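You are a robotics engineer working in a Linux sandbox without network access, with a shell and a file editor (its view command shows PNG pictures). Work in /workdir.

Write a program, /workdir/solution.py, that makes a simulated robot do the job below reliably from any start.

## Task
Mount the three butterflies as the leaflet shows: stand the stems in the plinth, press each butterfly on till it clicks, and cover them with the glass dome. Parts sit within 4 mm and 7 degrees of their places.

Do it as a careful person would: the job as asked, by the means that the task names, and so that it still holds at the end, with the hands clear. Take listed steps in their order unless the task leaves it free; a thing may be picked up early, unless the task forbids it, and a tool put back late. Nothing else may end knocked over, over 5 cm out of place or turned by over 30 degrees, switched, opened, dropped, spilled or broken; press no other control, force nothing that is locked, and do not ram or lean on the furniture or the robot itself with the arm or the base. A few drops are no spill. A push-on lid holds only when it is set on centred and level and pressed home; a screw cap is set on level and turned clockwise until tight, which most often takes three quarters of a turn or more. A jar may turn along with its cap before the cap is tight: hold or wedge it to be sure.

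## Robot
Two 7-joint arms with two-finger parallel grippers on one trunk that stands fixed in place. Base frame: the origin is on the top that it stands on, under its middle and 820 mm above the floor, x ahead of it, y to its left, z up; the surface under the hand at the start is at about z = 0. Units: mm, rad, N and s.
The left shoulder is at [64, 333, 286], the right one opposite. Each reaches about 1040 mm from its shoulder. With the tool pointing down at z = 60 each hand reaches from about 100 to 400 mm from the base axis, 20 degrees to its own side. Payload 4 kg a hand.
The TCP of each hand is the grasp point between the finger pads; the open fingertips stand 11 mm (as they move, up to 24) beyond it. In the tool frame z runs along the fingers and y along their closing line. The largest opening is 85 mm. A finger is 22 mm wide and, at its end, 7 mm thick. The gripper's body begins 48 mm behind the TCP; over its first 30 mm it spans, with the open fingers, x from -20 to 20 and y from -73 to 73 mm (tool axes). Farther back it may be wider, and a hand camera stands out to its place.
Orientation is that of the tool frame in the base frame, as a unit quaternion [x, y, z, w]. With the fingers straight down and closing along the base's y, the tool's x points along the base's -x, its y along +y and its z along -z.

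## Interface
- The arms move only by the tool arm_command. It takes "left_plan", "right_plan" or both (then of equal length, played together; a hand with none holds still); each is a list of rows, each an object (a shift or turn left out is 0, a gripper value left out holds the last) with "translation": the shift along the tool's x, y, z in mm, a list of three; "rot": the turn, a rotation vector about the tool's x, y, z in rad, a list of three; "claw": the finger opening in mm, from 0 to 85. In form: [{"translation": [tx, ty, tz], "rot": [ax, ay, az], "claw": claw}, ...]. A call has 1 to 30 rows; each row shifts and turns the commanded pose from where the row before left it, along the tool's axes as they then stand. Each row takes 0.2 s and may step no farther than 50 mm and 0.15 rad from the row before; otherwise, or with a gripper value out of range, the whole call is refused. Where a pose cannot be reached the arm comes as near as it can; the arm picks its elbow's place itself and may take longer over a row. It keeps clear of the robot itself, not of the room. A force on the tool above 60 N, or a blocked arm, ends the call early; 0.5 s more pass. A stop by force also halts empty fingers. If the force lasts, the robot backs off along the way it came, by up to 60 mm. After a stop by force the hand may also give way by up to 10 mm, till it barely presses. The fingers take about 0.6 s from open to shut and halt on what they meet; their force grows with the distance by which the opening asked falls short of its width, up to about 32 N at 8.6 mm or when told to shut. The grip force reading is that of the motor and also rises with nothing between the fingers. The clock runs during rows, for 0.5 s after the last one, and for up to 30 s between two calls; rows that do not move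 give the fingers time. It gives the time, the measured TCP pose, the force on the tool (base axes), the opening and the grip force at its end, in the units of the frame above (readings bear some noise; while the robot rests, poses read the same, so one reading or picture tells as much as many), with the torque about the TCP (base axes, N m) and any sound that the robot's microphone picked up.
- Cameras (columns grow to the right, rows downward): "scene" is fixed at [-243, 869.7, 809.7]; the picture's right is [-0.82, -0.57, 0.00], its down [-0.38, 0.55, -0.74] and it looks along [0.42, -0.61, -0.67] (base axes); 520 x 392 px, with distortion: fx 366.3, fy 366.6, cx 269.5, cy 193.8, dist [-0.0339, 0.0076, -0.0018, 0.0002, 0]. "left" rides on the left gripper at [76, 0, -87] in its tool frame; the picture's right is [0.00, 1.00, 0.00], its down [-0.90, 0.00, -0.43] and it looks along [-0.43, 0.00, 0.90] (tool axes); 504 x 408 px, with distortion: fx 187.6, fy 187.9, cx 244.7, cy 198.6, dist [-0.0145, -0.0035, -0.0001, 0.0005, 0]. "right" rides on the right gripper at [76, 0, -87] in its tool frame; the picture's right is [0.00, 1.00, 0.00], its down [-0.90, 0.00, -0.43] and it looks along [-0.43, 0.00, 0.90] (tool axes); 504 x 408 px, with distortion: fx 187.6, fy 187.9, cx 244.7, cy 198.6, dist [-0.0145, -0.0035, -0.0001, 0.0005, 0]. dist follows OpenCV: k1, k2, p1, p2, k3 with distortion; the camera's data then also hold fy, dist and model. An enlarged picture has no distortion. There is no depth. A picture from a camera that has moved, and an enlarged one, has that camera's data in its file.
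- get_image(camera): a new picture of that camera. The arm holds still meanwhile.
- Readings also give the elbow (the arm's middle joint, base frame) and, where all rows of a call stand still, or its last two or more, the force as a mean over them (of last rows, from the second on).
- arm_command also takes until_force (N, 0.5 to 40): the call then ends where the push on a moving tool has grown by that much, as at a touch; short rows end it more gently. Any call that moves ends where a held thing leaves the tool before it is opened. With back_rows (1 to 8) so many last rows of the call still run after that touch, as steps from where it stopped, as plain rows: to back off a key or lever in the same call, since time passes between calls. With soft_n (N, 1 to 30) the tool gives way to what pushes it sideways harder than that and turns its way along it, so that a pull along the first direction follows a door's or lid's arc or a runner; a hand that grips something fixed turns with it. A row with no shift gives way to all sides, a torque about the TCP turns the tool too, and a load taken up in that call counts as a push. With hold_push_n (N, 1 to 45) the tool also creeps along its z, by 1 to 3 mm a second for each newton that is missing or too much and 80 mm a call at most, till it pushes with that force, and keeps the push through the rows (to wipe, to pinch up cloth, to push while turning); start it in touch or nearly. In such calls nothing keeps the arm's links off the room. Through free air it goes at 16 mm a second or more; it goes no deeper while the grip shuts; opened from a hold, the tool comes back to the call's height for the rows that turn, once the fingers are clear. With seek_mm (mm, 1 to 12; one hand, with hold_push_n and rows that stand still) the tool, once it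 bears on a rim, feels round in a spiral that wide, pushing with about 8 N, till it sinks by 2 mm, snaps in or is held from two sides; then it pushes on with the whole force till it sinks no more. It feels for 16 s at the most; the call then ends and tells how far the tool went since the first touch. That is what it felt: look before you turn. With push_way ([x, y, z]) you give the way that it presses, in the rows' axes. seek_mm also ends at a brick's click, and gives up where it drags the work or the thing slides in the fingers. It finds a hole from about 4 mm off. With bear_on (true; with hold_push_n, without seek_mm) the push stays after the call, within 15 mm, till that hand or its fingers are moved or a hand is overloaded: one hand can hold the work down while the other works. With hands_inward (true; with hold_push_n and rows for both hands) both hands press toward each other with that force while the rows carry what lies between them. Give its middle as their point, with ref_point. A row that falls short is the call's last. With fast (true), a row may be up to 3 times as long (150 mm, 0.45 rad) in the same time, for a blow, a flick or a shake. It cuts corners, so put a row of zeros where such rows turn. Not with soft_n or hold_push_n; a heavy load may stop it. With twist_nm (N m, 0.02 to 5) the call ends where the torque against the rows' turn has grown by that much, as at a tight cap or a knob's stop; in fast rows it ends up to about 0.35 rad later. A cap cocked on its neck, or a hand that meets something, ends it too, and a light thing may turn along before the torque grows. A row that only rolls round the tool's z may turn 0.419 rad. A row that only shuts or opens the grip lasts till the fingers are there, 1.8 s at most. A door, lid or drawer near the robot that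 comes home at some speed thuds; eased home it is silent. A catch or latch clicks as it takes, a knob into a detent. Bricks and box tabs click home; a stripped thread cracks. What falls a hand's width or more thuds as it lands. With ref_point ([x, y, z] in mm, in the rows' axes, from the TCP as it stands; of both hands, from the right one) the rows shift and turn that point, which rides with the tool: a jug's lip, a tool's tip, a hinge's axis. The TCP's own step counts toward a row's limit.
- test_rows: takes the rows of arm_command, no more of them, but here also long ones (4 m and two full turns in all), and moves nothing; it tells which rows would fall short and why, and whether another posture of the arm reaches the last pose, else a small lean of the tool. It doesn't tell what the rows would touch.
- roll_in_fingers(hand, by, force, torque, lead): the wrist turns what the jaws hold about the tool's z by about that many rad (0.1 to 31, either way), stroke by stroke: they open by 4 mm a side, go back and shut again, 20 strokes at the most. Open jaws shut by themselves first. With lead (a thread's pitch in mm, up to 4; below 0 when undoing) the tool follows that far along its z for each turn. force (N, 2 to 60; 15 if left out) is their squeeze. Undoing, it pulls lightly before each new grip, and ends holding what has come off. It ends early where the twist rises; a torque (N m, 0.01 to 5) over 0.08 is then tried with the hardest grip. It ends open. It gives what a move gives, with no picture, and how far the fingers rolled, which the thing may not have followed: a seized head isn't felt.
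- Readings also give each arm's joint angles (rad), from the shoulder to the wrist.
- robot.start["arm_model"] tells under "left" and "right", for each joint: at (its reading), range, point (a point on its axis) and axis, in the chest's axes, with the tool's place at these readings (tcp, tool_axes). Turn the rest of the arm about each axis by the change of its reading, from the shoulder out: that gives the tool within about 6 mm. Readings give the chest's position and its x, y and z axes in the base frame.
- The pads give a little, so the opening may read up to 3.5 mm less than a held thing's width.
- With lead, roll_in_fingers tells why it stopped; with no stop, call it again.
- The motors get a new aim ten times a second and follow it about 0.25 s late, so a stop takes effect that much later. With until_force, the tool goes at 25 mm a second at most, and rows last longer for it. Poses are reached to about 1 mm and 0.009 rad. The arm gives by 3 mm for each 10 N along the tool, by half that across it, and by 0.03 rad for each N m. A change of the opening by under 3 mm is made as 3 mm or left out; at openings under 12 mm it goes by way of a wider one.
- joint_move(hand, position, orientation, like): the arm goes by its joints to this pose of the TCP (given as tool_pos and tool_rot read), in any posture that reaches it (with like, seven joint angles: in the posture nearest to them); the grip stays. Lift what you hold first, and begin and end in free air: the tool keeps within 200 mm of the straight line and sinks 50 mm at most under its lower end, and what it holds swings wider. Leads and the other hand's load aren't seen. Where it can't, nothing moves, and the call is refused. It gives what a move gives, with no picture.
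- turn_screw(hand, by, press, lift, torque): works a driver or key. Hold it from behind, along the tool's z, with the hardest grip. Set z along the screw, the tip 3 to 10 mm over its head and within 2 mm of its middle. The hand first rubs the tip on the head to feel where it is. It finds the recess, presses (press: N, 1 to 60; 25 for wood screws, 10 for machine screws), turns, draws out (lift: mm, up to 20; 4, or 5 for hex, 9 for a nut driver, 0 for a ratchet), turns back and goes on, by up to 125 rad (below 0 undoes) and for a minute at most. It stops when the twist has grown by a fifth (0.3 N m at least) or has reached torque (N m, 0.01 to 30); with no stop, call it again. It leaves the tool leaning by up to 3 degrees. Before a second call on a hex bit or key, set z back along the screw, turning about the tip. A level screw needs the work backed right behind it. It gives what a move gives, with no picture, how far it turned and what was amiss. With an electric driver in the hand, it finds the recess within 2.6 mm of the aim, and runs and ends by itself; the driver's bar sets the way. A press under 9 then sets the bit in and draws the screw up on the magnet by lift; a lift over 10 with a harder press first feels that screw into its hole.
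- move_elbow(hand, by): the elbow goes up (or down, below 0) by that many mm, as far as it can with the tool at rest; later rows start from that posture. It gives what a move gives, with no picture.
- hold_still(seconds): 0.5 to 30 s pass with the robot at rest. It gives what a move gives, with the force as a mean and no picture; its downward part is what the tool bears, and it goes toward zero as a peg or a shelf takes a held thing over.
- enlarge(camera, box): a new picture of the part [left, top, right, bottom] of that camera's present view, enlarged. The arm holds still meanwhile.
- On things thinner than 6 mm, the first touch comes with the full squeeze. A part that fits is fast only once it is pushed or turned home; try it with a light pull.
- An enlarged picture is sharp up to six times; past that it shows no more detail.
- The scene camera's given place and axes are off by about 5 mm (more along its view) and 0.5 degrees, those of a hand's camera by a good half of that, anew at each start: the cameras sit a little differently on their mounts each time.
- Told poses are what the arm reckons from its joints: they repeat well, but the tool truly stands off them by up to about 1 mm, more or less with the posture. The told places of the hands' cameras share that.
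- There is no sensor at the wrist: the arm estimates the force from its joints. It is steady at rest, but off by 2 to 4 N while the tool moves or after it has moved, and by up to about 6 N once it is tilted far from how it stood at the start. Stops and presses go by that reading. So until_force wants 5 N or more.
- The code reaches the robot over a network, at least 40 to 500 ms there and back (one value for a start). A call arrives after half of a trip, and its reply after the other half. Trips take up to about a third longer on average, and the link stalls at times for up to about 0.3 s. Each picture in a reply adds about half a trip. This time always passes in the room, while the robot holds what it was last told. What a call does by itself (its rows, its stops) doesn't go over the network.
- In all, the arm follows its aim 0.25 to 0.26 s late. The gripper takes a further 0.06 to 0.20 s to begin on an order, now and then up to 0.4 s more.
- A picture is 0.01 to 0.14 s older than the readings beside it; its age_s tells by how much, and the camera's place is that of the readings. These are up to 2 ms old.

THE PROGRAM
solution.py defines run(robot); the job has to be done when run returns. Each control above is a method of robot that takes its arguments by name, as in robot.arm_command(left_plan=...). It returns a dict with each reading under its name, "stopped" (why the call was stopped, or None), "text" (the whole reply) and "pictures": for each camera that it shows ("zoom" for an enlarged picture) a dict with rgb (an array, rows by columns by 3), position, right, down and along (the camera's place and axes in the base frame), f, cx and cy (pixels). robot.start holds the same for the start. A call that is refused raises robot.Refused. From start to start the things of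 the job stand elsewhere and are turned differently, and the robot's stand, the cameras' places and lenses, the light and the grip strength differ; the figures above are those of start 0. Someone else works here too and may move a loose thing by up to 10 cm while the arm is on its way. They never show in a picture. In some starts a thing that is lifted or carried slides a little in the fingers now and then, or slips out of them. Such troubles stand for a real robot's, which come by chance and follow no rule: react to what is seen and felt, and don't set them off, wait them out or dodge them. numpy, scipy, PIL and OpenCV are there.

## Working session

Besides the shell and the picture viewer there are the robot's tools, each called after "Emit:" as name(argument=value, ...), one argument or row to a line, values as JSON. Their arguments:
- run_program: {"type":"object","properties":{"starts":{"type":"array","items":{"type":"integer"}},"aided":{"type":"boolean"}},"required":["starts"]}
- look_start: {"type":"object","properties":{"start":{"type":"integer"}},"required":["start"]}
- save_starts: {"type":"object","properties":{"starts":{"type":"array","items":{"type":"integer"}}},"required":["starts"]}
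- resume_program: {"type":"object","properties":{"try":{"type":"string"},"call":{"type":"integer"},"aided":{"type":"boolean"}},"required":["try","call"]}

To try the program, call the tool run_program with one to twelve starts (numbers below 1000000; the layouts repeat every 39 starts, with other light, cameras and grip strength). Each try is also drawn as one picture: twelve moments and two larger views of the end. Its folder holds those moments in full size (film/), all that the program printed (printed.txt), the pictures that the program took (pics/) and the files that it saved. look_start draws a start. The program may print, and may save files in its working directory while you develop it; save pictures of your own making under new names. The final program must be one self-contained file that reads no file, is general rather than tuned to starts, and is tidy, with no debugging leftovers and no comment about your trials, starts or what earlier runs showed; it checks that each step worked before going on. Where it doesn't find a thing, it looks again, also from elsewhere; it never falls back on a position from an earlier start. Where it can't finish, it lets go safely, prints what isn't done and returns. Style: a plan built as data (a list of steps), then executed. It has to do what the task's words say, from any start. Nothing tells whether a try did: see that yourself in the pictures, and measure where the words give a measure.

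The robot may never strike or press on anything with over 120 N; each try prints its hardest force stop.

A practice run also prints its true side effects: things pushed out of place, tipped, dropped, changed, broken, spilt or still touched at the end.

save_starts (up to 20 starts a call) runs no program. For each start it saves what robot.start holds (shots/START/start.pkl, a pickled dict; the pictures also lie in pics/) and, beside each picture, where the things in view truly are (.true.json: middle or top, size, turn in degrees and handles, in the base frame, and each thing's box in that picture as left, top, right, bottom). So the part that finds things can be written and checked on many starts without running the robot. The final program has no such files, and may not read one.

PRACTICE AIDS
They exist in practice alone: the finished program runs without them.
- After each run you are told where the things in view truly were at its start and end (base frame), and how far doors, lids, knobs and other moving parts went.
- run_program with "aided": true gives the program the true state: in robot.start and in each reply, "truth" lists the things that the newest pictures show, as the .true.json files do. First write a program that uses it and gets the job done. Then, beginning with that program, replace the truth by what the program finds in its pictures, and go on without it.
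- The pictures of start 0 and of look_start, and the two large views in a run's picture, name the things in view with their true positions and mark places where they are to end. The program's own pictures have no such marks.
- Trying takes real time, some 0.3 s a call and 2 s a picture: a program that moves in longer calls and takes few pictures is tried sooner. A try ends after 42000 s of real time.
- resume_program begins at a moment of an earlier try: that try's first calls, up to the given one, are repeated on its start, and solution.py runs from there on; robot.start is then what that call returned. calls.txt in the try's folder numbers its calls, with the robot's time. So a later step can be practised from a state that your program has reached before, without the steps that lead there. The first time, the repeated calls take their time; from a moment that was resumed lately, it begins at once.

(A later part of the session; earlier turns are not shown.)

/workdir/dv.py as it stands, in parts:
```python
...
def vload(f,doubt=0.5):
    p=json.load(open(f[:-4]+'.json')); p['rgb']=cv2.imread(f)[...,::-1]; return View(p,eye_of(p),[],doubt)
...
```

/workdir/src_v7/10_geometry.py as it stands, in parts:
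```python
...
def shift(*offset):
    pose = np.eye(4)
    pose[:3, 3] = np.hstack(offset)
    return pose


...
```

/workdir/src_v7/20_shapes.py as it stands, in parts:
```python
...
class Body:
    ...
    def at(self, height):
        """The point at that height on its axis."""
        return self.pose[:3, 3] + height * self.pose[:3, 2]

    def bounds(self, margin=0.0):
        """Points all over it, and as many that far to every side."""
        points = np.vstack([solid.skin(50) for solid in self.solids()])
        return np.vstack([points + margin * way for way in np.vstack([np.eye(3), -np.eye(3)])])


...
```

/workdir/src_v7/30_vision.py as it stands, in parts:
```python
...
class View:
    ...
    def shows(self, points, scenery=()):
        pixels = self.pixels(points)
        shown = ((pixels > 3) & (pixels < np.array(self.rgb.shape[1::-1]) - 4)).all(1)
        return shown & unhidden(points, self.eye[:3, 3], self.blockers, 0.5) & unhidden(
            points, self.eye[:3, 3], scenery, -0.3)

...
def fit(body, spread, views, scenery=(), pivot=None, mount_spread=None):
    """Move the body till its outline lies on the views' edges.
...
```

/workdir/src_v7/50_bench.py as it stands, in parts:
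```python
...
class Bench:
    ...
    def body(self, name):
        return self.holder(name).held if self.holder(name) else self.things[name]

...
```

View /workdir/runs/041_start6330/film.png

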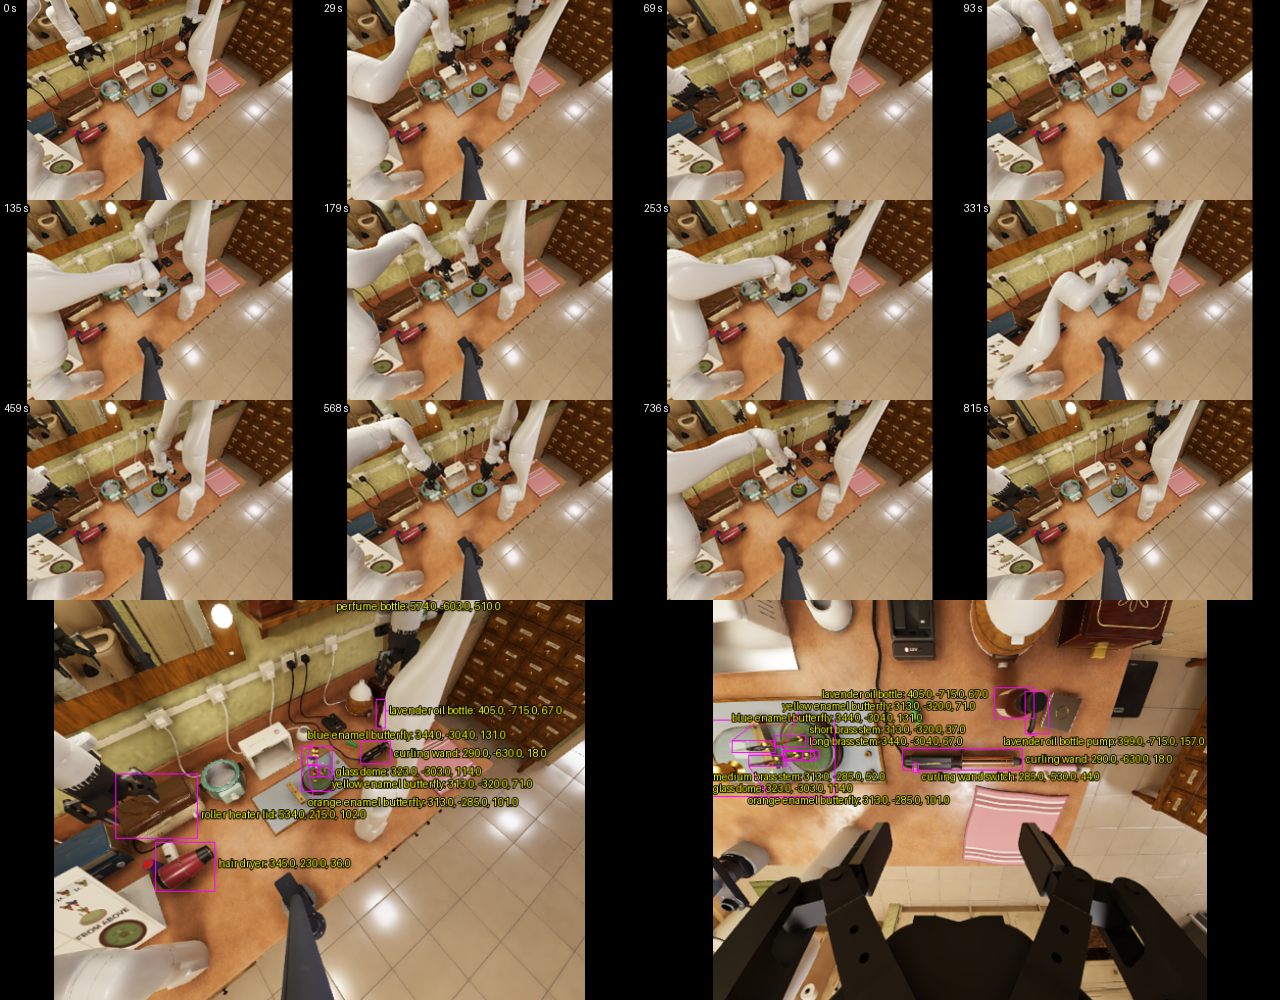

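```bash
cd /workdir && cat t55.py; ls runs/041_start6330/pics | tail -8; cat runs/041_start6330/pics/$(ls runs/041_start6330/pics | grep json | tail -1) | head -c 600; cat > t62.py <<'EOF'
import sys,glob
from PIL import Image,ImageDraw
ds=sorted(glob.glob(f'runs/{sys.argv[1]}_*')); W,H=330,267
M=Image.new('RGB',(6*W,(len(ds)+2)//3*H))
for i,d in enumerate(ds):
    fs=sorted(glob.glob(d+'/pics/*.png'))[-2:]
    for j,f in enumerate(fs):
        im=Image.open(f).convert('RGB').resize((W,H)); ImageDraw.Draw(im).text((4,4),d.split('start')[1]+' '+f.split('/')[-1],fill=(255,255,0))
        M.paste(im,((i%3*2+j)*W,i//3*H))
M.save('m.png')
EOF
python3 t62.py 041
```

```text
from dv import *
d=sys.argv[1]
calls=[l.split() for l in open(d+'/calls.txt')]
E=[int(c[0]) for c in calls if c[3]=='enlarge']; F=sorted(glob.glob(d+'/pics/*zoom*.png'),key=lambda f:int(f.split('/')[-1].split('_')[0]))
print(len(E),len(F))
ims=[]
for c in map(int,sys.argv[2:]):
    im=cv2.imread(F[E.index(c)]); im=cv2.resize(im,(370,300)); cv2.putText(im,str(c),(5,20),0,.6,(0,0,255)); ims.append(im)
    p=json.load(open(F[E.index(c)][:-4]+'.json')); print(c,np.round(p['position']),np.round(p['along'],2))
sheet(ims)
590_zoom.json
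590_zoom.png
591_zoom.json
591_zoom.png
600_zoom.json
600_zoom.png
601_zoom.json
601_zoom.png
{"position": [400.7, -303.7, 341.1], "right": [-0.0105, -0.9999, 0.0046], "down": [-0.9022, 0.0115, 0.4313], "along": [-0.4314, 0.0004, -0.9022], "f": 591.3, "cx": 249.4, "cy": 278.6, "age_s": 0.028}
```

View /workdir/m.png

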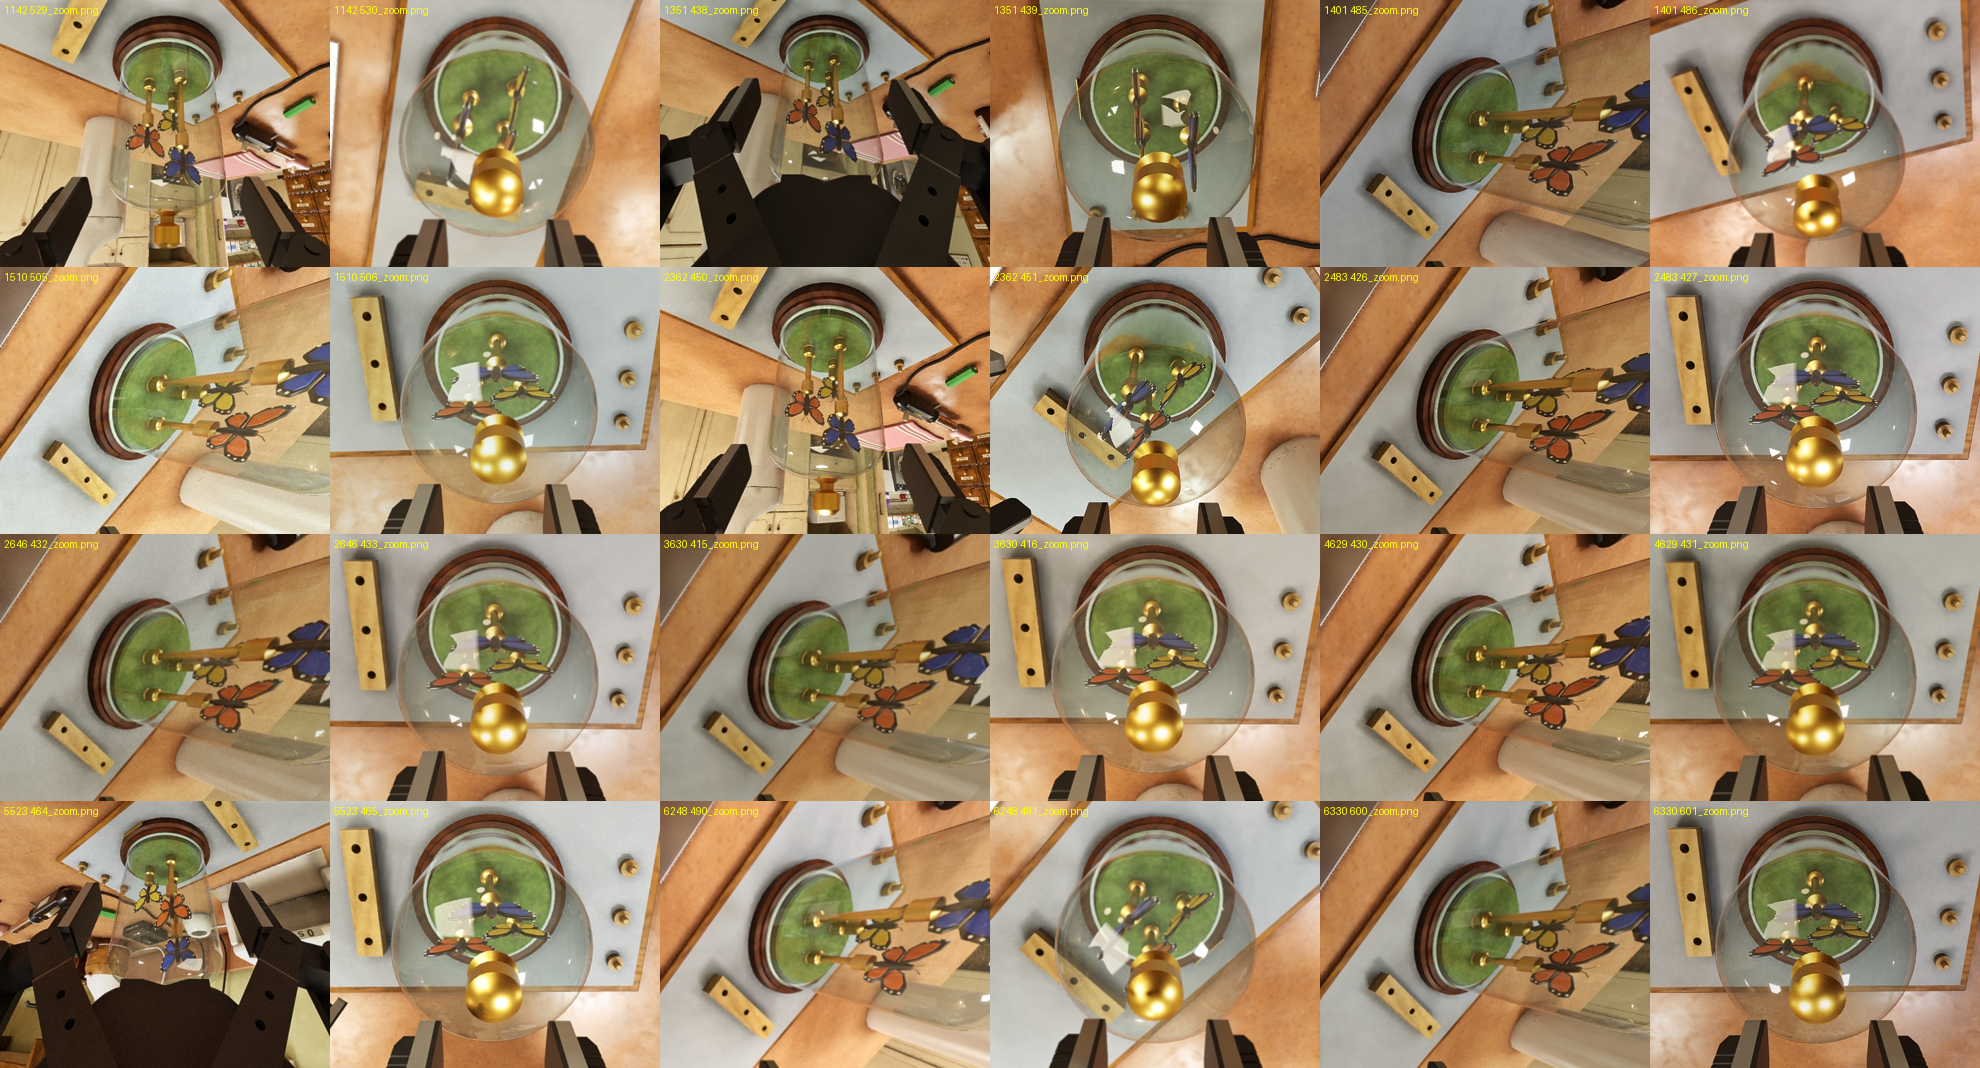

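```bash
cd /workdir && cat dv.py; echo ----; cat t58.py; echo ----; cat t59.py; cat dev_log.py
```

```text
import glob,json,pickle,time,sys
exec(''.join(open(f).read() for f in sorted(glob.glob('/workdir/src/[1-8]*.py'))))
def vload(f,doubt=0.5):
    p=json.load(open(f[:-4]+'.json')); p['rgb']=cv2.imread(f)[...,::-1]; return View(p,eye_of(p),[],doubt)
def draw(view,bodies,slip=None,sc=2,scenery=(),crop=False,solids=()):
    v=copy(view)
    if slip is not None: v.eye=view.eye@twist(slip)
    im=cv2.resize(np.uint8(np.clip(view.rgb[...,::-1]*255,0,255)),None,fx=sc,fy=sc,interpolation=cv2.INTER_CUBIC)
    allp=[]
    for b in bodies:
        P,al,ac,w=outline(b,v.eye[:3,3]); sh=v.shows(P,scenery); uv=(v.pixels(P)+.5)*sc-.5
        for q,s in zip(uv,sh):
            if abs(q).max()<5000: cv2.circle(im,tuple(int(round(t*16)) for t in q),16,(255,0,255) if s else (255,255,0),-1,cv2.LINE_AA,4)
        allp.append(uv)
    for s in solids:
        if s.is_round:
            a=np.linspace(0,2*np.pi,25); L=[np.c_[s.half[0]*np.cos(a),s.half[0]*np.sin(a),0*a+z*s.half[2]] for z in (-1,1)]
        else:
            L=[np.array([[1,1,z],[1,-1,z],[-1,-1,z],[-1,1,z],[1,1,z]])*s.half for z in (-1,1)]+[np.array([[x,y,-1],[x,y,1]])*s.half for x in(-1,1) for y in (-1,1)]
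        for l in L:
            P=carry(s.frame,l)
            if (((P-v.eye[:3,3])@v.eye[:3,2])>5).all(): cv2.polylines(im,[np.int32((v.pixels(P)+.5)*sc)],False,(0,255,0),1)
    if crop and allp:
        a=np.vstack(allp); lo=np.maximum(a.min(0)-25,0).astype(int); hi=(a.max(0)+25).astype(int); c=im[lo[1]:max(hi[1],0),lo[0]:max(hi[0],0)]
        if c.size: im=c
    return im
def sheet(ims,W=1500,name='m.png'):
    rows=[];cur=[];w=0
    for i in ims:
        if w+i.shape[1]>W and cur: rows.append(cur);cur=[];w=0
        cur.append(i);w+=i.shape[1]+3
    rows.append(cur)
    R=[np.hstack([np.pad(i,((0,max(j.shape[0] for j in r)-i.shape[0]+3),(0,3),(0,0))) for i in r]) for r in rows]
    M=max(r.shape[1] for r in R)
    cv2.imwrite('/workdir/'+name,np.vstack([np.pad(r,((0,0),(0,M-r.shape[1]),(0,0))) for r in R]))
def desc(b): return f"{b.name} {np.round(b.pose[:3,3],2)} z{np.round(b.pose[:3,2],3)} tilt {tilt(b.pose):.1f} yaw {np.degrees(np.arctan2(-b.pose[0,1],b.pose[1,1])):.1f}"
np.set_printoptions(precision=2,suppress=True,linewidth=160)
def rectify(view,frame,ra,rb,s=14,grid=2,slip=None):
    """frame: y right, z up, plane x=0"""
    v=copy(view)
    if slip is not None: v.eye=view.eye@twist(slip)
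    A=np.arange(ra[0],ra[1],1/s);Bv=np.arange(rb[1],rb[0],-1/s)
    P=frame[:3,3]+A[None,:,None]*frame[:3,1]+Bv[:,None,None]*frame[:3,2]
    im=np.uint8(np.clip(cv2.remap(v.rgb[...,::-1].copy(),np.float32(v.pixels(P)),None,cv2.INTER_CUBIC),0,1)**.8*255); ov=im.copy()
    for t in range(int(np.ceil(ra[0]/grid))*grid,ra[1],grid):
        x=int(round((t-ra[0])*s)); cv2.line(ov,(x,0),(x,im.shape[0]),(255,255,0),1)
        for o in (im,ov): cv2.putText(o,str(t),(x+1,10),0,.33,(0,0,255))
    for t in range(int(np.ceil(rb[0]/grid))*grid,rb[1],grid):
        y=int(round((rb[1]-t)*s)); cv2.line(ov,(0,y),(im.shape[1],y),(255,255,0),1)
        for o in (im,ov): cv2.putText(o,str(t),(0,y-1),0,.33,(0,0,255))
    return cv2.addWeighted(im,.75,ov,.25,0)
----
from dv import *
d='runs/035_start236'
F=sorted(glob.glob(d+'/pics/*zoom*.png'),key=lambda f:int(f.split('/')[-1].split('_')[0]))
ims=[];seen=[]
for f in F[-110:]:
    p=json.load(open(f[:-4]+'.json')); v=vload(f); uv=v.pixels(np.array([[420,-10,30.]]))[0]
    key=(tuple(np.round(np.array(p['position'])/30)))
    if 10<uv[0]<v.rgb.shape[1]-10 and 10<uv[1]<v.rgb.shape[0]-10 and p['position'][1]>-350 and p['f']<250 and key not in seen:
        seen.append(key); print(f,np.round(p['position']),p['f'])
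        im=draw(v,[],None,4,solids=[s.moved(shift(275,-250,0)) for s in KEEP_OUT[5:9]]); c=(uv*4).astype(int); r=int(p['f']*1.9)
        im=np.pad(im,((r,r),(r,r),(0,0)))[c[1]:c[1]+2*r,c[0]:c[0]+2*r]; ims.append(cv2.resize(im,(490,490)))
sheet(ims[:3])
----
from mock import *
from collections import defaultdict
D=defaultdict(list)
for k in range(39):
    b=truth(k,None)['board'].at(0)
    for c in ('scene','left','right'):
        for t in json.load(open(f'shots/{k}/pics/000_{c}.true.json'))['things']:
            if 'centre' in t and 'size' in t and not any(w in t['name'] for w in('butterfly','stem','dome')):
                p=np.array(t['centre'])-b
                if p[2]<150 and p[0]<300 and -480<p[1]<520: D[t['name']].append([*p,*t['size'],t.get('yaw',0)])
for n,v in D.items(): v=np.array(v,float); print(n,len(v),np.median(v,0),'ptp',np.ptp(v,axis=0).max())


# ---- dev logging
import pickle, time, builtins
LOG=[]; MOV=[]; DEV={'pad':3500,'n':0,'t0':time.process_time()}
def _sol(S): return [(s.frame,s.half,s.is_round,s.is_clear) for s in S]
def desc(b):
    return f"{b.name} {np.round(b.pose[:3,3],1)} tilt {tilt(b.pose):.1f} yaw {np.degrees(np.arctan2(-b.pose[0,1],b.pose[1,1])):.1f}"
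np.set_printoptions(precision=2,suppress=True,linewidth=200)
_call=Link.call
def call(self,control,**k):
    was=dict(self.readings); r=_call(self,control,**k); DEV['calls']=DEV.get('calls',0)+1; DEV['link']=self
    if control=='enlarge': r['pictures']['zoom']['id']=DEV['n']; DEV['n']+=1
    if control=='arm_command':
        h='left' if 'left_plan' in k else 'right'
        rows=k[h+'_plan']
        if len(rows)==1 and 'rot' in rows[0]: MOV.append((h,Rotation.from_quat(was[h+'_tool_rot']).apply(rows[0]['translation']),np.subtract(r[h+'_tool_pos'],was[h+'_tool_pos']),DEV['calls']))
        print(f"  #{DEV['calls']} {h[0]} rows {len(k[h+'_plan'])} {({a:b for a,b in k.items() if 'plan' not in a and a!='push_way'}) or ''} {r[h+'_tool_pos']} F{r[h+'_wrist_force']} gap {r[h+'_finger_gap']} el {norm(r[h+'_elbow']-DEV['hands'][h].posture(DEV['hands'][h].pose[None])[0][0,0]):.0f}",(r.get('stopped') or '')[:160],r.get('heard') or '',*[l[:200] for l in r['text'].split('\n') if 'out of reach' in l])
    if control in('move_elbow','joint_move'): h=k['hand']; print(f"  #{DEV['calls']} {h[0]} {control} {r[h+'_tool_pos']} el {norm(r[h+'_elbow']-DEV['hands'][h].posture(DEV['hands'][h].pose[None])[0][0,0]):.0f} q {r[h+'_joint angles']}")
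    return r
Link.call=call
_hi=Hand.__init__
def hi(self,link,side): _hi(self,link,side); DEV.setdefault('hands',{})[side]=self
Hand.__init__=hi
_vi=View.__init__
def vi(self,picture,*a,**k): _vi(self,picture,*a,**k); self.id=picture.get('id')
View.__init__=vi
_fit=fit
def fit(body,spread,views,scenery=(),pivot=None,mount_spread=None):
    import sys
    eyes=[v.eye for v in views]
    F=_fit(body,spread,views,scenery,pivot,mount_spread)
    fr=sys._getframe(1); tags=[]
    while fr and len(tags)<3:
        if not fr.f_code.co_name.startswith('<') and fr.f_code.co_name not in('refit','fit_plinth','fit_seated'): tags.append(fr.f_code.co_name)
        fr=fr.f_back
    tr=[t for t in DEV['link'].readings.get('truth') or [] if all(w in t['name'] for w in body.name.split()) and 'size' in t]
    e=''
    if tr: e=f" err {np.round(F.body.at(F.body.shape.length/2)-tr[0]['centre'],1)} tilt {tr[0]['tilt']}"
    if F.quality>.3 and tags[0]!='find_plinth' or F.quality>.65 or 'find' not in tags[0]: print(f"F{len(LOG)} {tags[0]} {desc(F.body)} q {F.quality:.2f} sh {F.shares} seen {F.seen} pics {[v.id for v in views]} moved {norm(F.body.at(22)-body.at(22)):.1f}{e}")
    LOG.append(dict(tag=tags,name=body.name,pose0=body.pose,spread=spread,pivot=pivot,mount=mount_spread,scenery=_sol(scenery),views=[(v.id,e,v.doubt,_sol(v.blockers)) for v,e in zip(views,eyes)],pose=F.body.pose,shares=F.shares,seen=F.seen,slips=F.slips,quality=F.quality,truth=tr[0] if tr else None,call=DEV['calls']))
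    return F
_take=take
def take(bench,hand,body,pose,grips):
    g=inv(body.pose)@pose; tip=carry(g,np.array([[0,0,fingertip(grips.width)]]))[0]
    print('TAKE',hand.side,body.name,'width',grips.width,'tip',tip,'toolz',g[:3,2],'room',[round(float(hand.room(pose[None],gripper(w),bench.obstacles(hand,body.name,alone=True))[0]),1) for w in (grips.opening,grips.width)])
    _take(bench,hand,body,pose,grips)
_run=run
def run(robot):
    try: _run(robot)
    finally:
        pickle.dump(LOG,open('log.pkl','wb')); pickle.dump(MOV,open('mov.pkl','wb'))
        print('cpu',round(time.process_time()-DEV['t0']),'pics',DEV['n'])
        print('\n'*DEV.get('pad',0),end='')
PATIENCE=10
```

```bash
cd /workdir && cat > t63.py <<'EOF'
# plinth position over a clean run, single views, listed per camera pose
from dv import *
d=sys.argv[1]; c=np.array(eval(sys.argv[2]),float)
calls=[l.split() for l in open(d+'/calls.txt')]
E=[(int(x[0]),x[1]) for x in calls if x[3]=='enlarge']; F=sorted(glob.glob(d+'/pics/*zoom*.png'),key=lambda f:int(f.split('/')[-1].split('_')[0]))
groups={}
for (n,t),f in zip(E,F):
    v=vload(f,0.01); b=Body('plinth',shift(*c,8))
    if v.shows(b.bounds()).mean()<.9 or v.f<350: continue
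    r=fit(b,[4,4,0,0,0,0],[v])
    if r.quality>.55:
        key=next((k for k in groups if norm(np.array(k)-v.eye[:3,3])<25),tuple(v.eye[:3,3].round()))
        groups.setdefault(key,[]).append(f"#{n}({float(t):.0f}s){np.round(r.body.at(0)[:2]-c,1)}")
for k,g in groups.items():
    if len(g)>1: print(np.array(k),' '.join(g))
EOF
python3 t63.py runs/041_start6330 325,-306; echo; python3 t63.py runs/041_start6248 325,-256
```

```text
[249. -39. 401.] #8(13s)[-2.5 -0.7] #10(14s)[-2.1 -0.6]
[ 417. -451.  400.] #9(13s)[ 2.7 -1.4] #11(14s)[ 2.4 -1.6]
[285. -40. 400.] #51(88s)[-2.8 -0.5] #55(88s)[-2.7 -0.4] #190(281s)[-2.6 -0.3] #192(281s)[-2.2  0.1] #198(286s)[-2.5 -0.2] #241(356s)[-2.7 -0.2] #243(357s)[-2.5  0.1] #245(362s)[-2.4  0.1] #249(363s)[-2.8 -0.1] #269(397s)[-2.5  0.1]
[ 450. -451.  399.] #52(88s)[ 2.7 -1.2] #57(89s)[ 2.5 -1.2] #76(109s)[ 2.4 -1.4] #191(281s)[ 2.7 -1.2] #193(281s)[ 2.3 -1.6] #195(285s)[ 2.2 -1.5] #200(286s)[ 2.5 -1.4] #242(356s)[ 3.  -1.5] #244(357s)[ 2.4 -1.5] #246(362s)[ 2.4 -1.5] #251(363s)[ 2.7 -1.5]
[ 442. -307.  227.] #88(123s)[ 1.8 -2.2] #111(173s)[ 1.8 -2.1] #118(182s)[ 1.8 -1.8]
[477. -80. 245.] #110(173s)[2.  0.3] #117(182s)[ 1.7 -0.2]
[ 401. -612.  416.] #125(194s)[ 3.2 -1. ] #139(210s)[ 3.3 -1.1] #167(250s)[ 3.3 -0.9] #444(655s)[1.4 2. ] #459(676s)[1.4 2. ]
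[ 413. -458.  196.] #141(214s)[ 1.9 -2.7] #142(215s)[ 2.  -2.9]
[ 217. -459.  195.] #149(226s)[0.5 3.1] #160(237s)[0.5 3.1]
[424. 180. 408.] #303(448s)[ 0.1 -3.9] #349(523s)[-0.7 -4. ]
[ 275. -390.  193.] #308(459s)[-2.9 -0.5] #326(495s)[-2.9 -0.6]
[ 412. -154.  195.] #325(495s)[3.1 0.9] #335(506s)[3.2 1. ]
[429. -86. 191.] #414(613s)[1.1 5. ] #417(618s)[0.4 6.4] #420(619s)[0.  6.4]

[250. -40. 400.] #8(14s)[-3.  -1.1] #10(14s)[-2.5 -0.9]
[283.   9. 400.] #50(86s)[-3.1 -1.5] #54(87s)[-3.  -1.5] #72(119s)[-2.6 -1.4] #315(486s)[-2.5 -0.2] #317(487s)[-2.1 -0.2] #319(491s)[-2.1 -0.2] #323(493s)[-2.5 -0.3] #333(527s)[-2.1 -0.2]
[ 271. -255.  242.] #91(146s)[-1.4 -0.9] #96(152s)[-1.3 -1.3] #102(162s)[-1.5 -1. ] #110(177s)[-1.3 -1. ]
[ 224. -212.  197.] #132(206s)[-1.5 -0.6] #138(215s)[-1.6 -0.5]
[422. 229. 407.] #193(299s)[0.9 2. ] #200(306s)[1. 2.] #369(586s)[1.6 3.2]
[ 216. -102.  222.] #222(338s)[-1.8 -0.8] #231(349s)[-1.8  0.1]
```

```bash
cd /workdir && awk '$1>=350 && $1<=445 {printf "%s:%s:%s ", $1,$2,substr($4,1,3)}' runs/041_start6330/calls.txt; echo; sed -i 's/if len(g)>1: print/if len(g)>(len(sys.argv)<4): print/; s/    v=vload(f,0.01)/    if len(sys.argv)>3 and not int(sys.argv[3])<=n<=int(sys.argv[4]): continue\n    v=vload(f,0.01)/' t63.py; python3 t63.py runs/041_start6330 325,-306 340 460
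```

```text
350:524.4:arm 351:525.8:arm 352:527.5:enl 353:527.8:enl 354:530.1:arm 355:532.4:arm 356:535.4:arm 357:536.2:mov 358:537.6:arm 359:537.7:enl 360:539.2:enl 361:539.4:enl 362:540.7:arm 363:541.6:mov 364:544.0:arm 365:546.5:arm 366:549.1:arm 367:551.5:arm 368:551.6:enl 369:551.8:enl 370:553.6:arm 371:554.4:arm 372:556.9:arm 373:557.7:arm 374:558.5:arm 375:559.3:arm 376:560.0:arm 377:560.9:arm 378:561.9:arm 379:562.9:arm 380:564.7:arm 381:564.8:enl 382:564.9:enl 383:568.3:arm 384:570.1:arm 385:571.4:arm 386:572.5:arm 387:572.7:enl 388:574.2:arm 389:574.3:enl 390:574.4:enl 391:575.5:arm 392:577.9:arm 393:578.9:arm 394:580.3:arm 395:581.5:enl 396:581.7:enl 397:583.2:arm 398:586.2:arm 399:589.2:arm 400:592.2:arm 401:595.2:arm 402:596.6:mov 403:598.1:enl 404:598.3:enl 405:601.0:arm 406:602.8:arm 407:603.9:arm 408:604.0:enl 409:605.4:enl 410:605.6:enl 411:608.6:arm 412:610.8:arm 413:613.0:arm 414:613.1:enl 415:613.2:enl 416:616.1:arm 417:617.6:enl 418:617.9:enl 419:618.7:arm 420:618.8:enl 421:620.5:enl 422:620.8:enl 423:623.1:arm 424:625.3:arm 425:627.5:arm 426:629.7:arm 427:629.8:enl 428:629.9:enl 429:631.6:arm 430:632.4:arm 431:634.9:arm 432:636.5:arm 433:637.5:arm 434:639.0:arm 435:640.8:arm 436:640.9:enl 437:641.0:enl 438:644.7:arm 439:646.7:arm 440:649.3:arm 441:651.6:arm 442:653.0:arm 443:655.1:arm 444:655.4:enl 445:658.7:arm 
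[425. 178. 408.] #349(523s)[-0.7 -4. ]
[429. -86. 191.] #414(613s)[1.1 5. ] #417(618s)[0.4 6.4] #420(619s)[0.  6.4]
[ 323. -166.  252.] #437(641s)[0.1 4.3]
[ 401. -610.  418.] #444(655s)[1.4 2. ] #459(676s)[1.4 2. ]
```

```bash
cd /workdir && sed -i 's/mean()<.9 or v.f<350/mean()<.6 or v.f<200/' t63.py; python3 t63.py runs/041_start6330 325,-306 300 560; python3 t55.py runs/041_start6330 403 404 408 409 410 414 415 417 418 420 421 422 427 428 436 437 >/dev/null
```

```text
[424. 180. 408.] #303(448s)[ 0.1 -3.9] #349(523s)[-0.7 -4. ]
[ 275. -390.  193.] #308(459s)[-2.9 -0.5] #326(495s)[-2.9 -0.6]
[ 412. -154.  195.] #325(495s)[3.1 0.9] #335(506s)[3.2 1. ]
[429. -86. 191.] #414(613s)[1.1 5. ] #417(618s)[0.4 6.4] #420(619s)[0.  6.4]
[ 323. -166.  252.] #437(641s)[0.1 4.3]
[ 401. -610.  418.] #444(655s)[1.4 2. ] #459(676s)[1.4 2. ]
[ 261. -448.  194.] #472(696s)[-1.6  7.1]
[ 282. -419.  239.] #477(702s)[-2.   6.1] #478(703s)[-1.7  6.4]
[ 422. -419.  237.] #485(715s)[1.  2.2]
[363. -75. 199.] #525(772s)[0.2 4.6]
```

View /workdir/m.png

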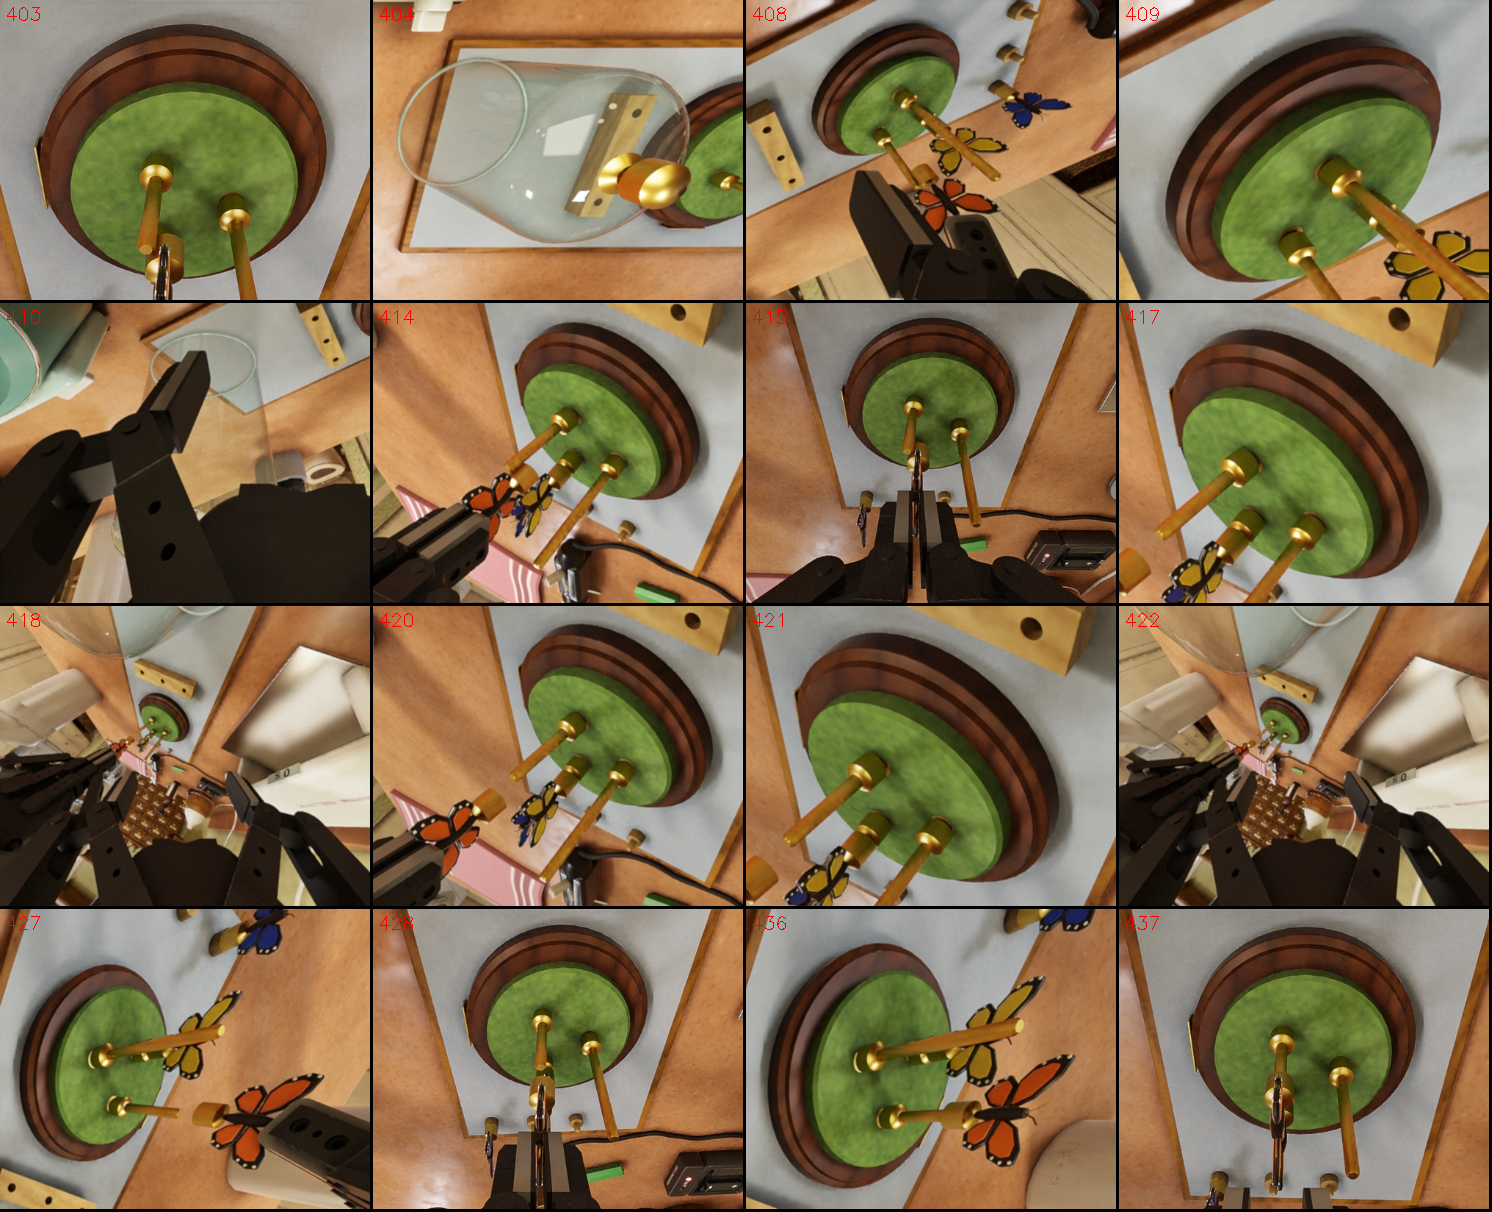

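```bash
cd /workdir && python3 t55.py runs/041_start6330 335 352 359 360 368 369 381 382
```

```text
206 206
335 [ 412. -154.  196.] [-0.45 -0.79 -0.41]
352 [ 313. -435.  169.] [ 0.01  0.71 -0.7 ]
359 [ 206. -234.  178.] [ 0.52  0.13 -0.84]
360 [ 206. -234.  178.] [ 0.52  0.13 -0.84]
368 [ 412. -154.  222.] [-0.35 -0.62 -0.7 ]
369 [ 313. -435.  169.] [ 0.01  0.71 -0.7 ]
381 [ 412. -154.  222.] [-0.35 -0.62 -0.7 ]
382 [ 314. -451.  192.] [-0.    0.71 -0.7 ]
```

View /workdir/m.png

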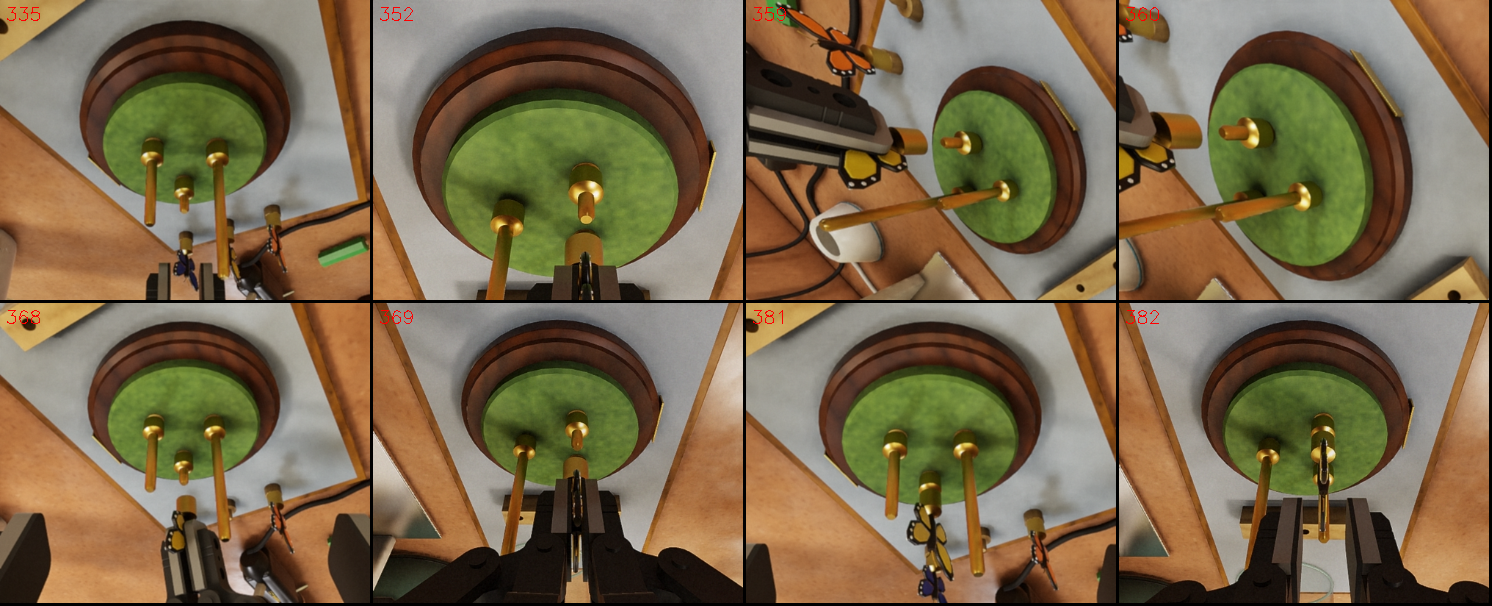

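```bash
cd /workdir && sed -i "s/b=Body('plinth',shift(\*c,8))/b=Body('plinth',shift(*c,8),plinth_shape(list(HOLES.values())))/; s/r.quality>.55/r.quality>.38/" t63.py; python3 t63.py runs/041_start6330 325,-306 320 560; echo;  python3 t63.py runs/041_start6248 325,-256 180 560
```

```text
[ 412. -154.  195.] #325(495s)[3.1 0.8] #335(506s)[3.1 1. ]
[ 275. -390.  193.] #326(495s)[-2.9 -0.6] #336(506s)[-2.6 -0.7] #340(513s)[-2.6 -0.6]
[425. 178. 408.] #343(517s)[-0.5 -4.2] #349(523s)[-0.8 -4.1] #389(574s)[-0.8 -4.2]
[ 313. -435.  169.] #352(528s)[-2.6 -1.6] #369(552s)[-2.5 -1.7]
[ 206. -234.  178.] #359(538s)[-3.2  0.2] #360(539s)[-3.1  0.4]
[ 412. -154.  222.] #368(552s)[ 1.8 -0. ] #381(565s)[ 2. -0.]
[ 314. -451.  192.] #382(565s)[-2.5 -1.8] #387(573s)[-2.5 -1.7]
[ 314. -176.  198.] #403(598s)[1.3 2.7] #415(613s)[1. 3.] #428(630s)[0.2 4.2]
[ 532. -206.  191.] #408(604s)[-1.8 -1.8] #409(605s)[-2.4 -1.4]
[429. -86. 191.] #414(613s)[1.1 5. ] #417(618s)[0.4 6.4] #420(619s)[0.  6.4] #421(620s)[0.2 6.5]
[ 493. -213.  250.] #427(630s)[-4.5  0.3] #436(641s)[-4.8  0.6]
[ 323. -166.  252.] #437(641s)[0.1 4.3]
[ 401. -610.  418.] #444(655s)[1.4 2. ] #455(670s)[1.4 2. ] #459(676s)[1.4 2. ]
[ 428. -448.  195.] #462(680s)[1.8 2.1]
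[ 261. -448.  194.] #472(696s)[-1.6  7.2] #475(700s)[-1.5  7.3]
[ 282. -419.  239.] #477(702s)[-2.   6.1] #478(703s)[-1.7  6.4]
[ 422. -419.  237.] #485(715s)[1.1 2.3] #504(733s)[0.8 2.1]
[430. -74. 423.] #519(763s)[-1.1  1.8]
[ 400. -303.  439.] #521(766s)[-0.1  1.2] #529(777s)[-0.1  1.5]
[363. -75. 199.] #525(772s)[0.3 4.7]
[ 522. -136.  308.] #528(777s)[0.4 3.5] #532(782s)[0.5 2.6]
[364. -74. 137.] #534(785s)[0.2 2. ]
[ 475. -176.  197.] #540(794s)[-4.2 -0.6] #550(804s)[-4.3 -0.6]

[422. 229. 407.] #193(299s)[0.9 2. ] #200(306s)[1. 2.] #369(586s)[1.5 3.2]
[ 398. -128.  134.] #209(317s)[-0.7  1.3] #210(320s)[-0.5  1.4]
[ 216. -102.  222.] #222(338s)[-1.8 -0.9] #231(349s)[-1.8  0.1]
[ 314. -272.  250.] #271(411s)[ 0.6 -0.6]
[284.  11. 400.] #315(486s)[-2.7 -0.3] #317(487s)[-2.2 -0.3] #319(491s)[-2.2 -0.3] #323(493s)[-2.7 -0.4] #324(493s)[-2.5 -0.4] #333(527s)[-2.2 -0.3]
[239. 144. 270.] #352(562s)[-1.3  1.6] #353(562s)[-1.9  1.8]
[ 424. -112.  196.] #377(600s)[2.6 1.3] #378(602s)[2.6 1. ]
[310. -92. 194.] #387(616s)[-1. -1.] #398(629s)[-1.  -0.3]
[286. -65. 433.] #413(657s)[-3.4  5.9]
[367. -27. 198.] #420(668s)[-0.1  3.9]
[ 476. -128.  259.] #426(677s)[1.3 3.7]
[366. -26. 135.] #430(682s)[-0.4  3.5] #431(700s)[-0.2  3. ]
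[ 476. -128.  197.] #436(709s)[2.2 0.9] #443(717s)[2.1 0.8]
```

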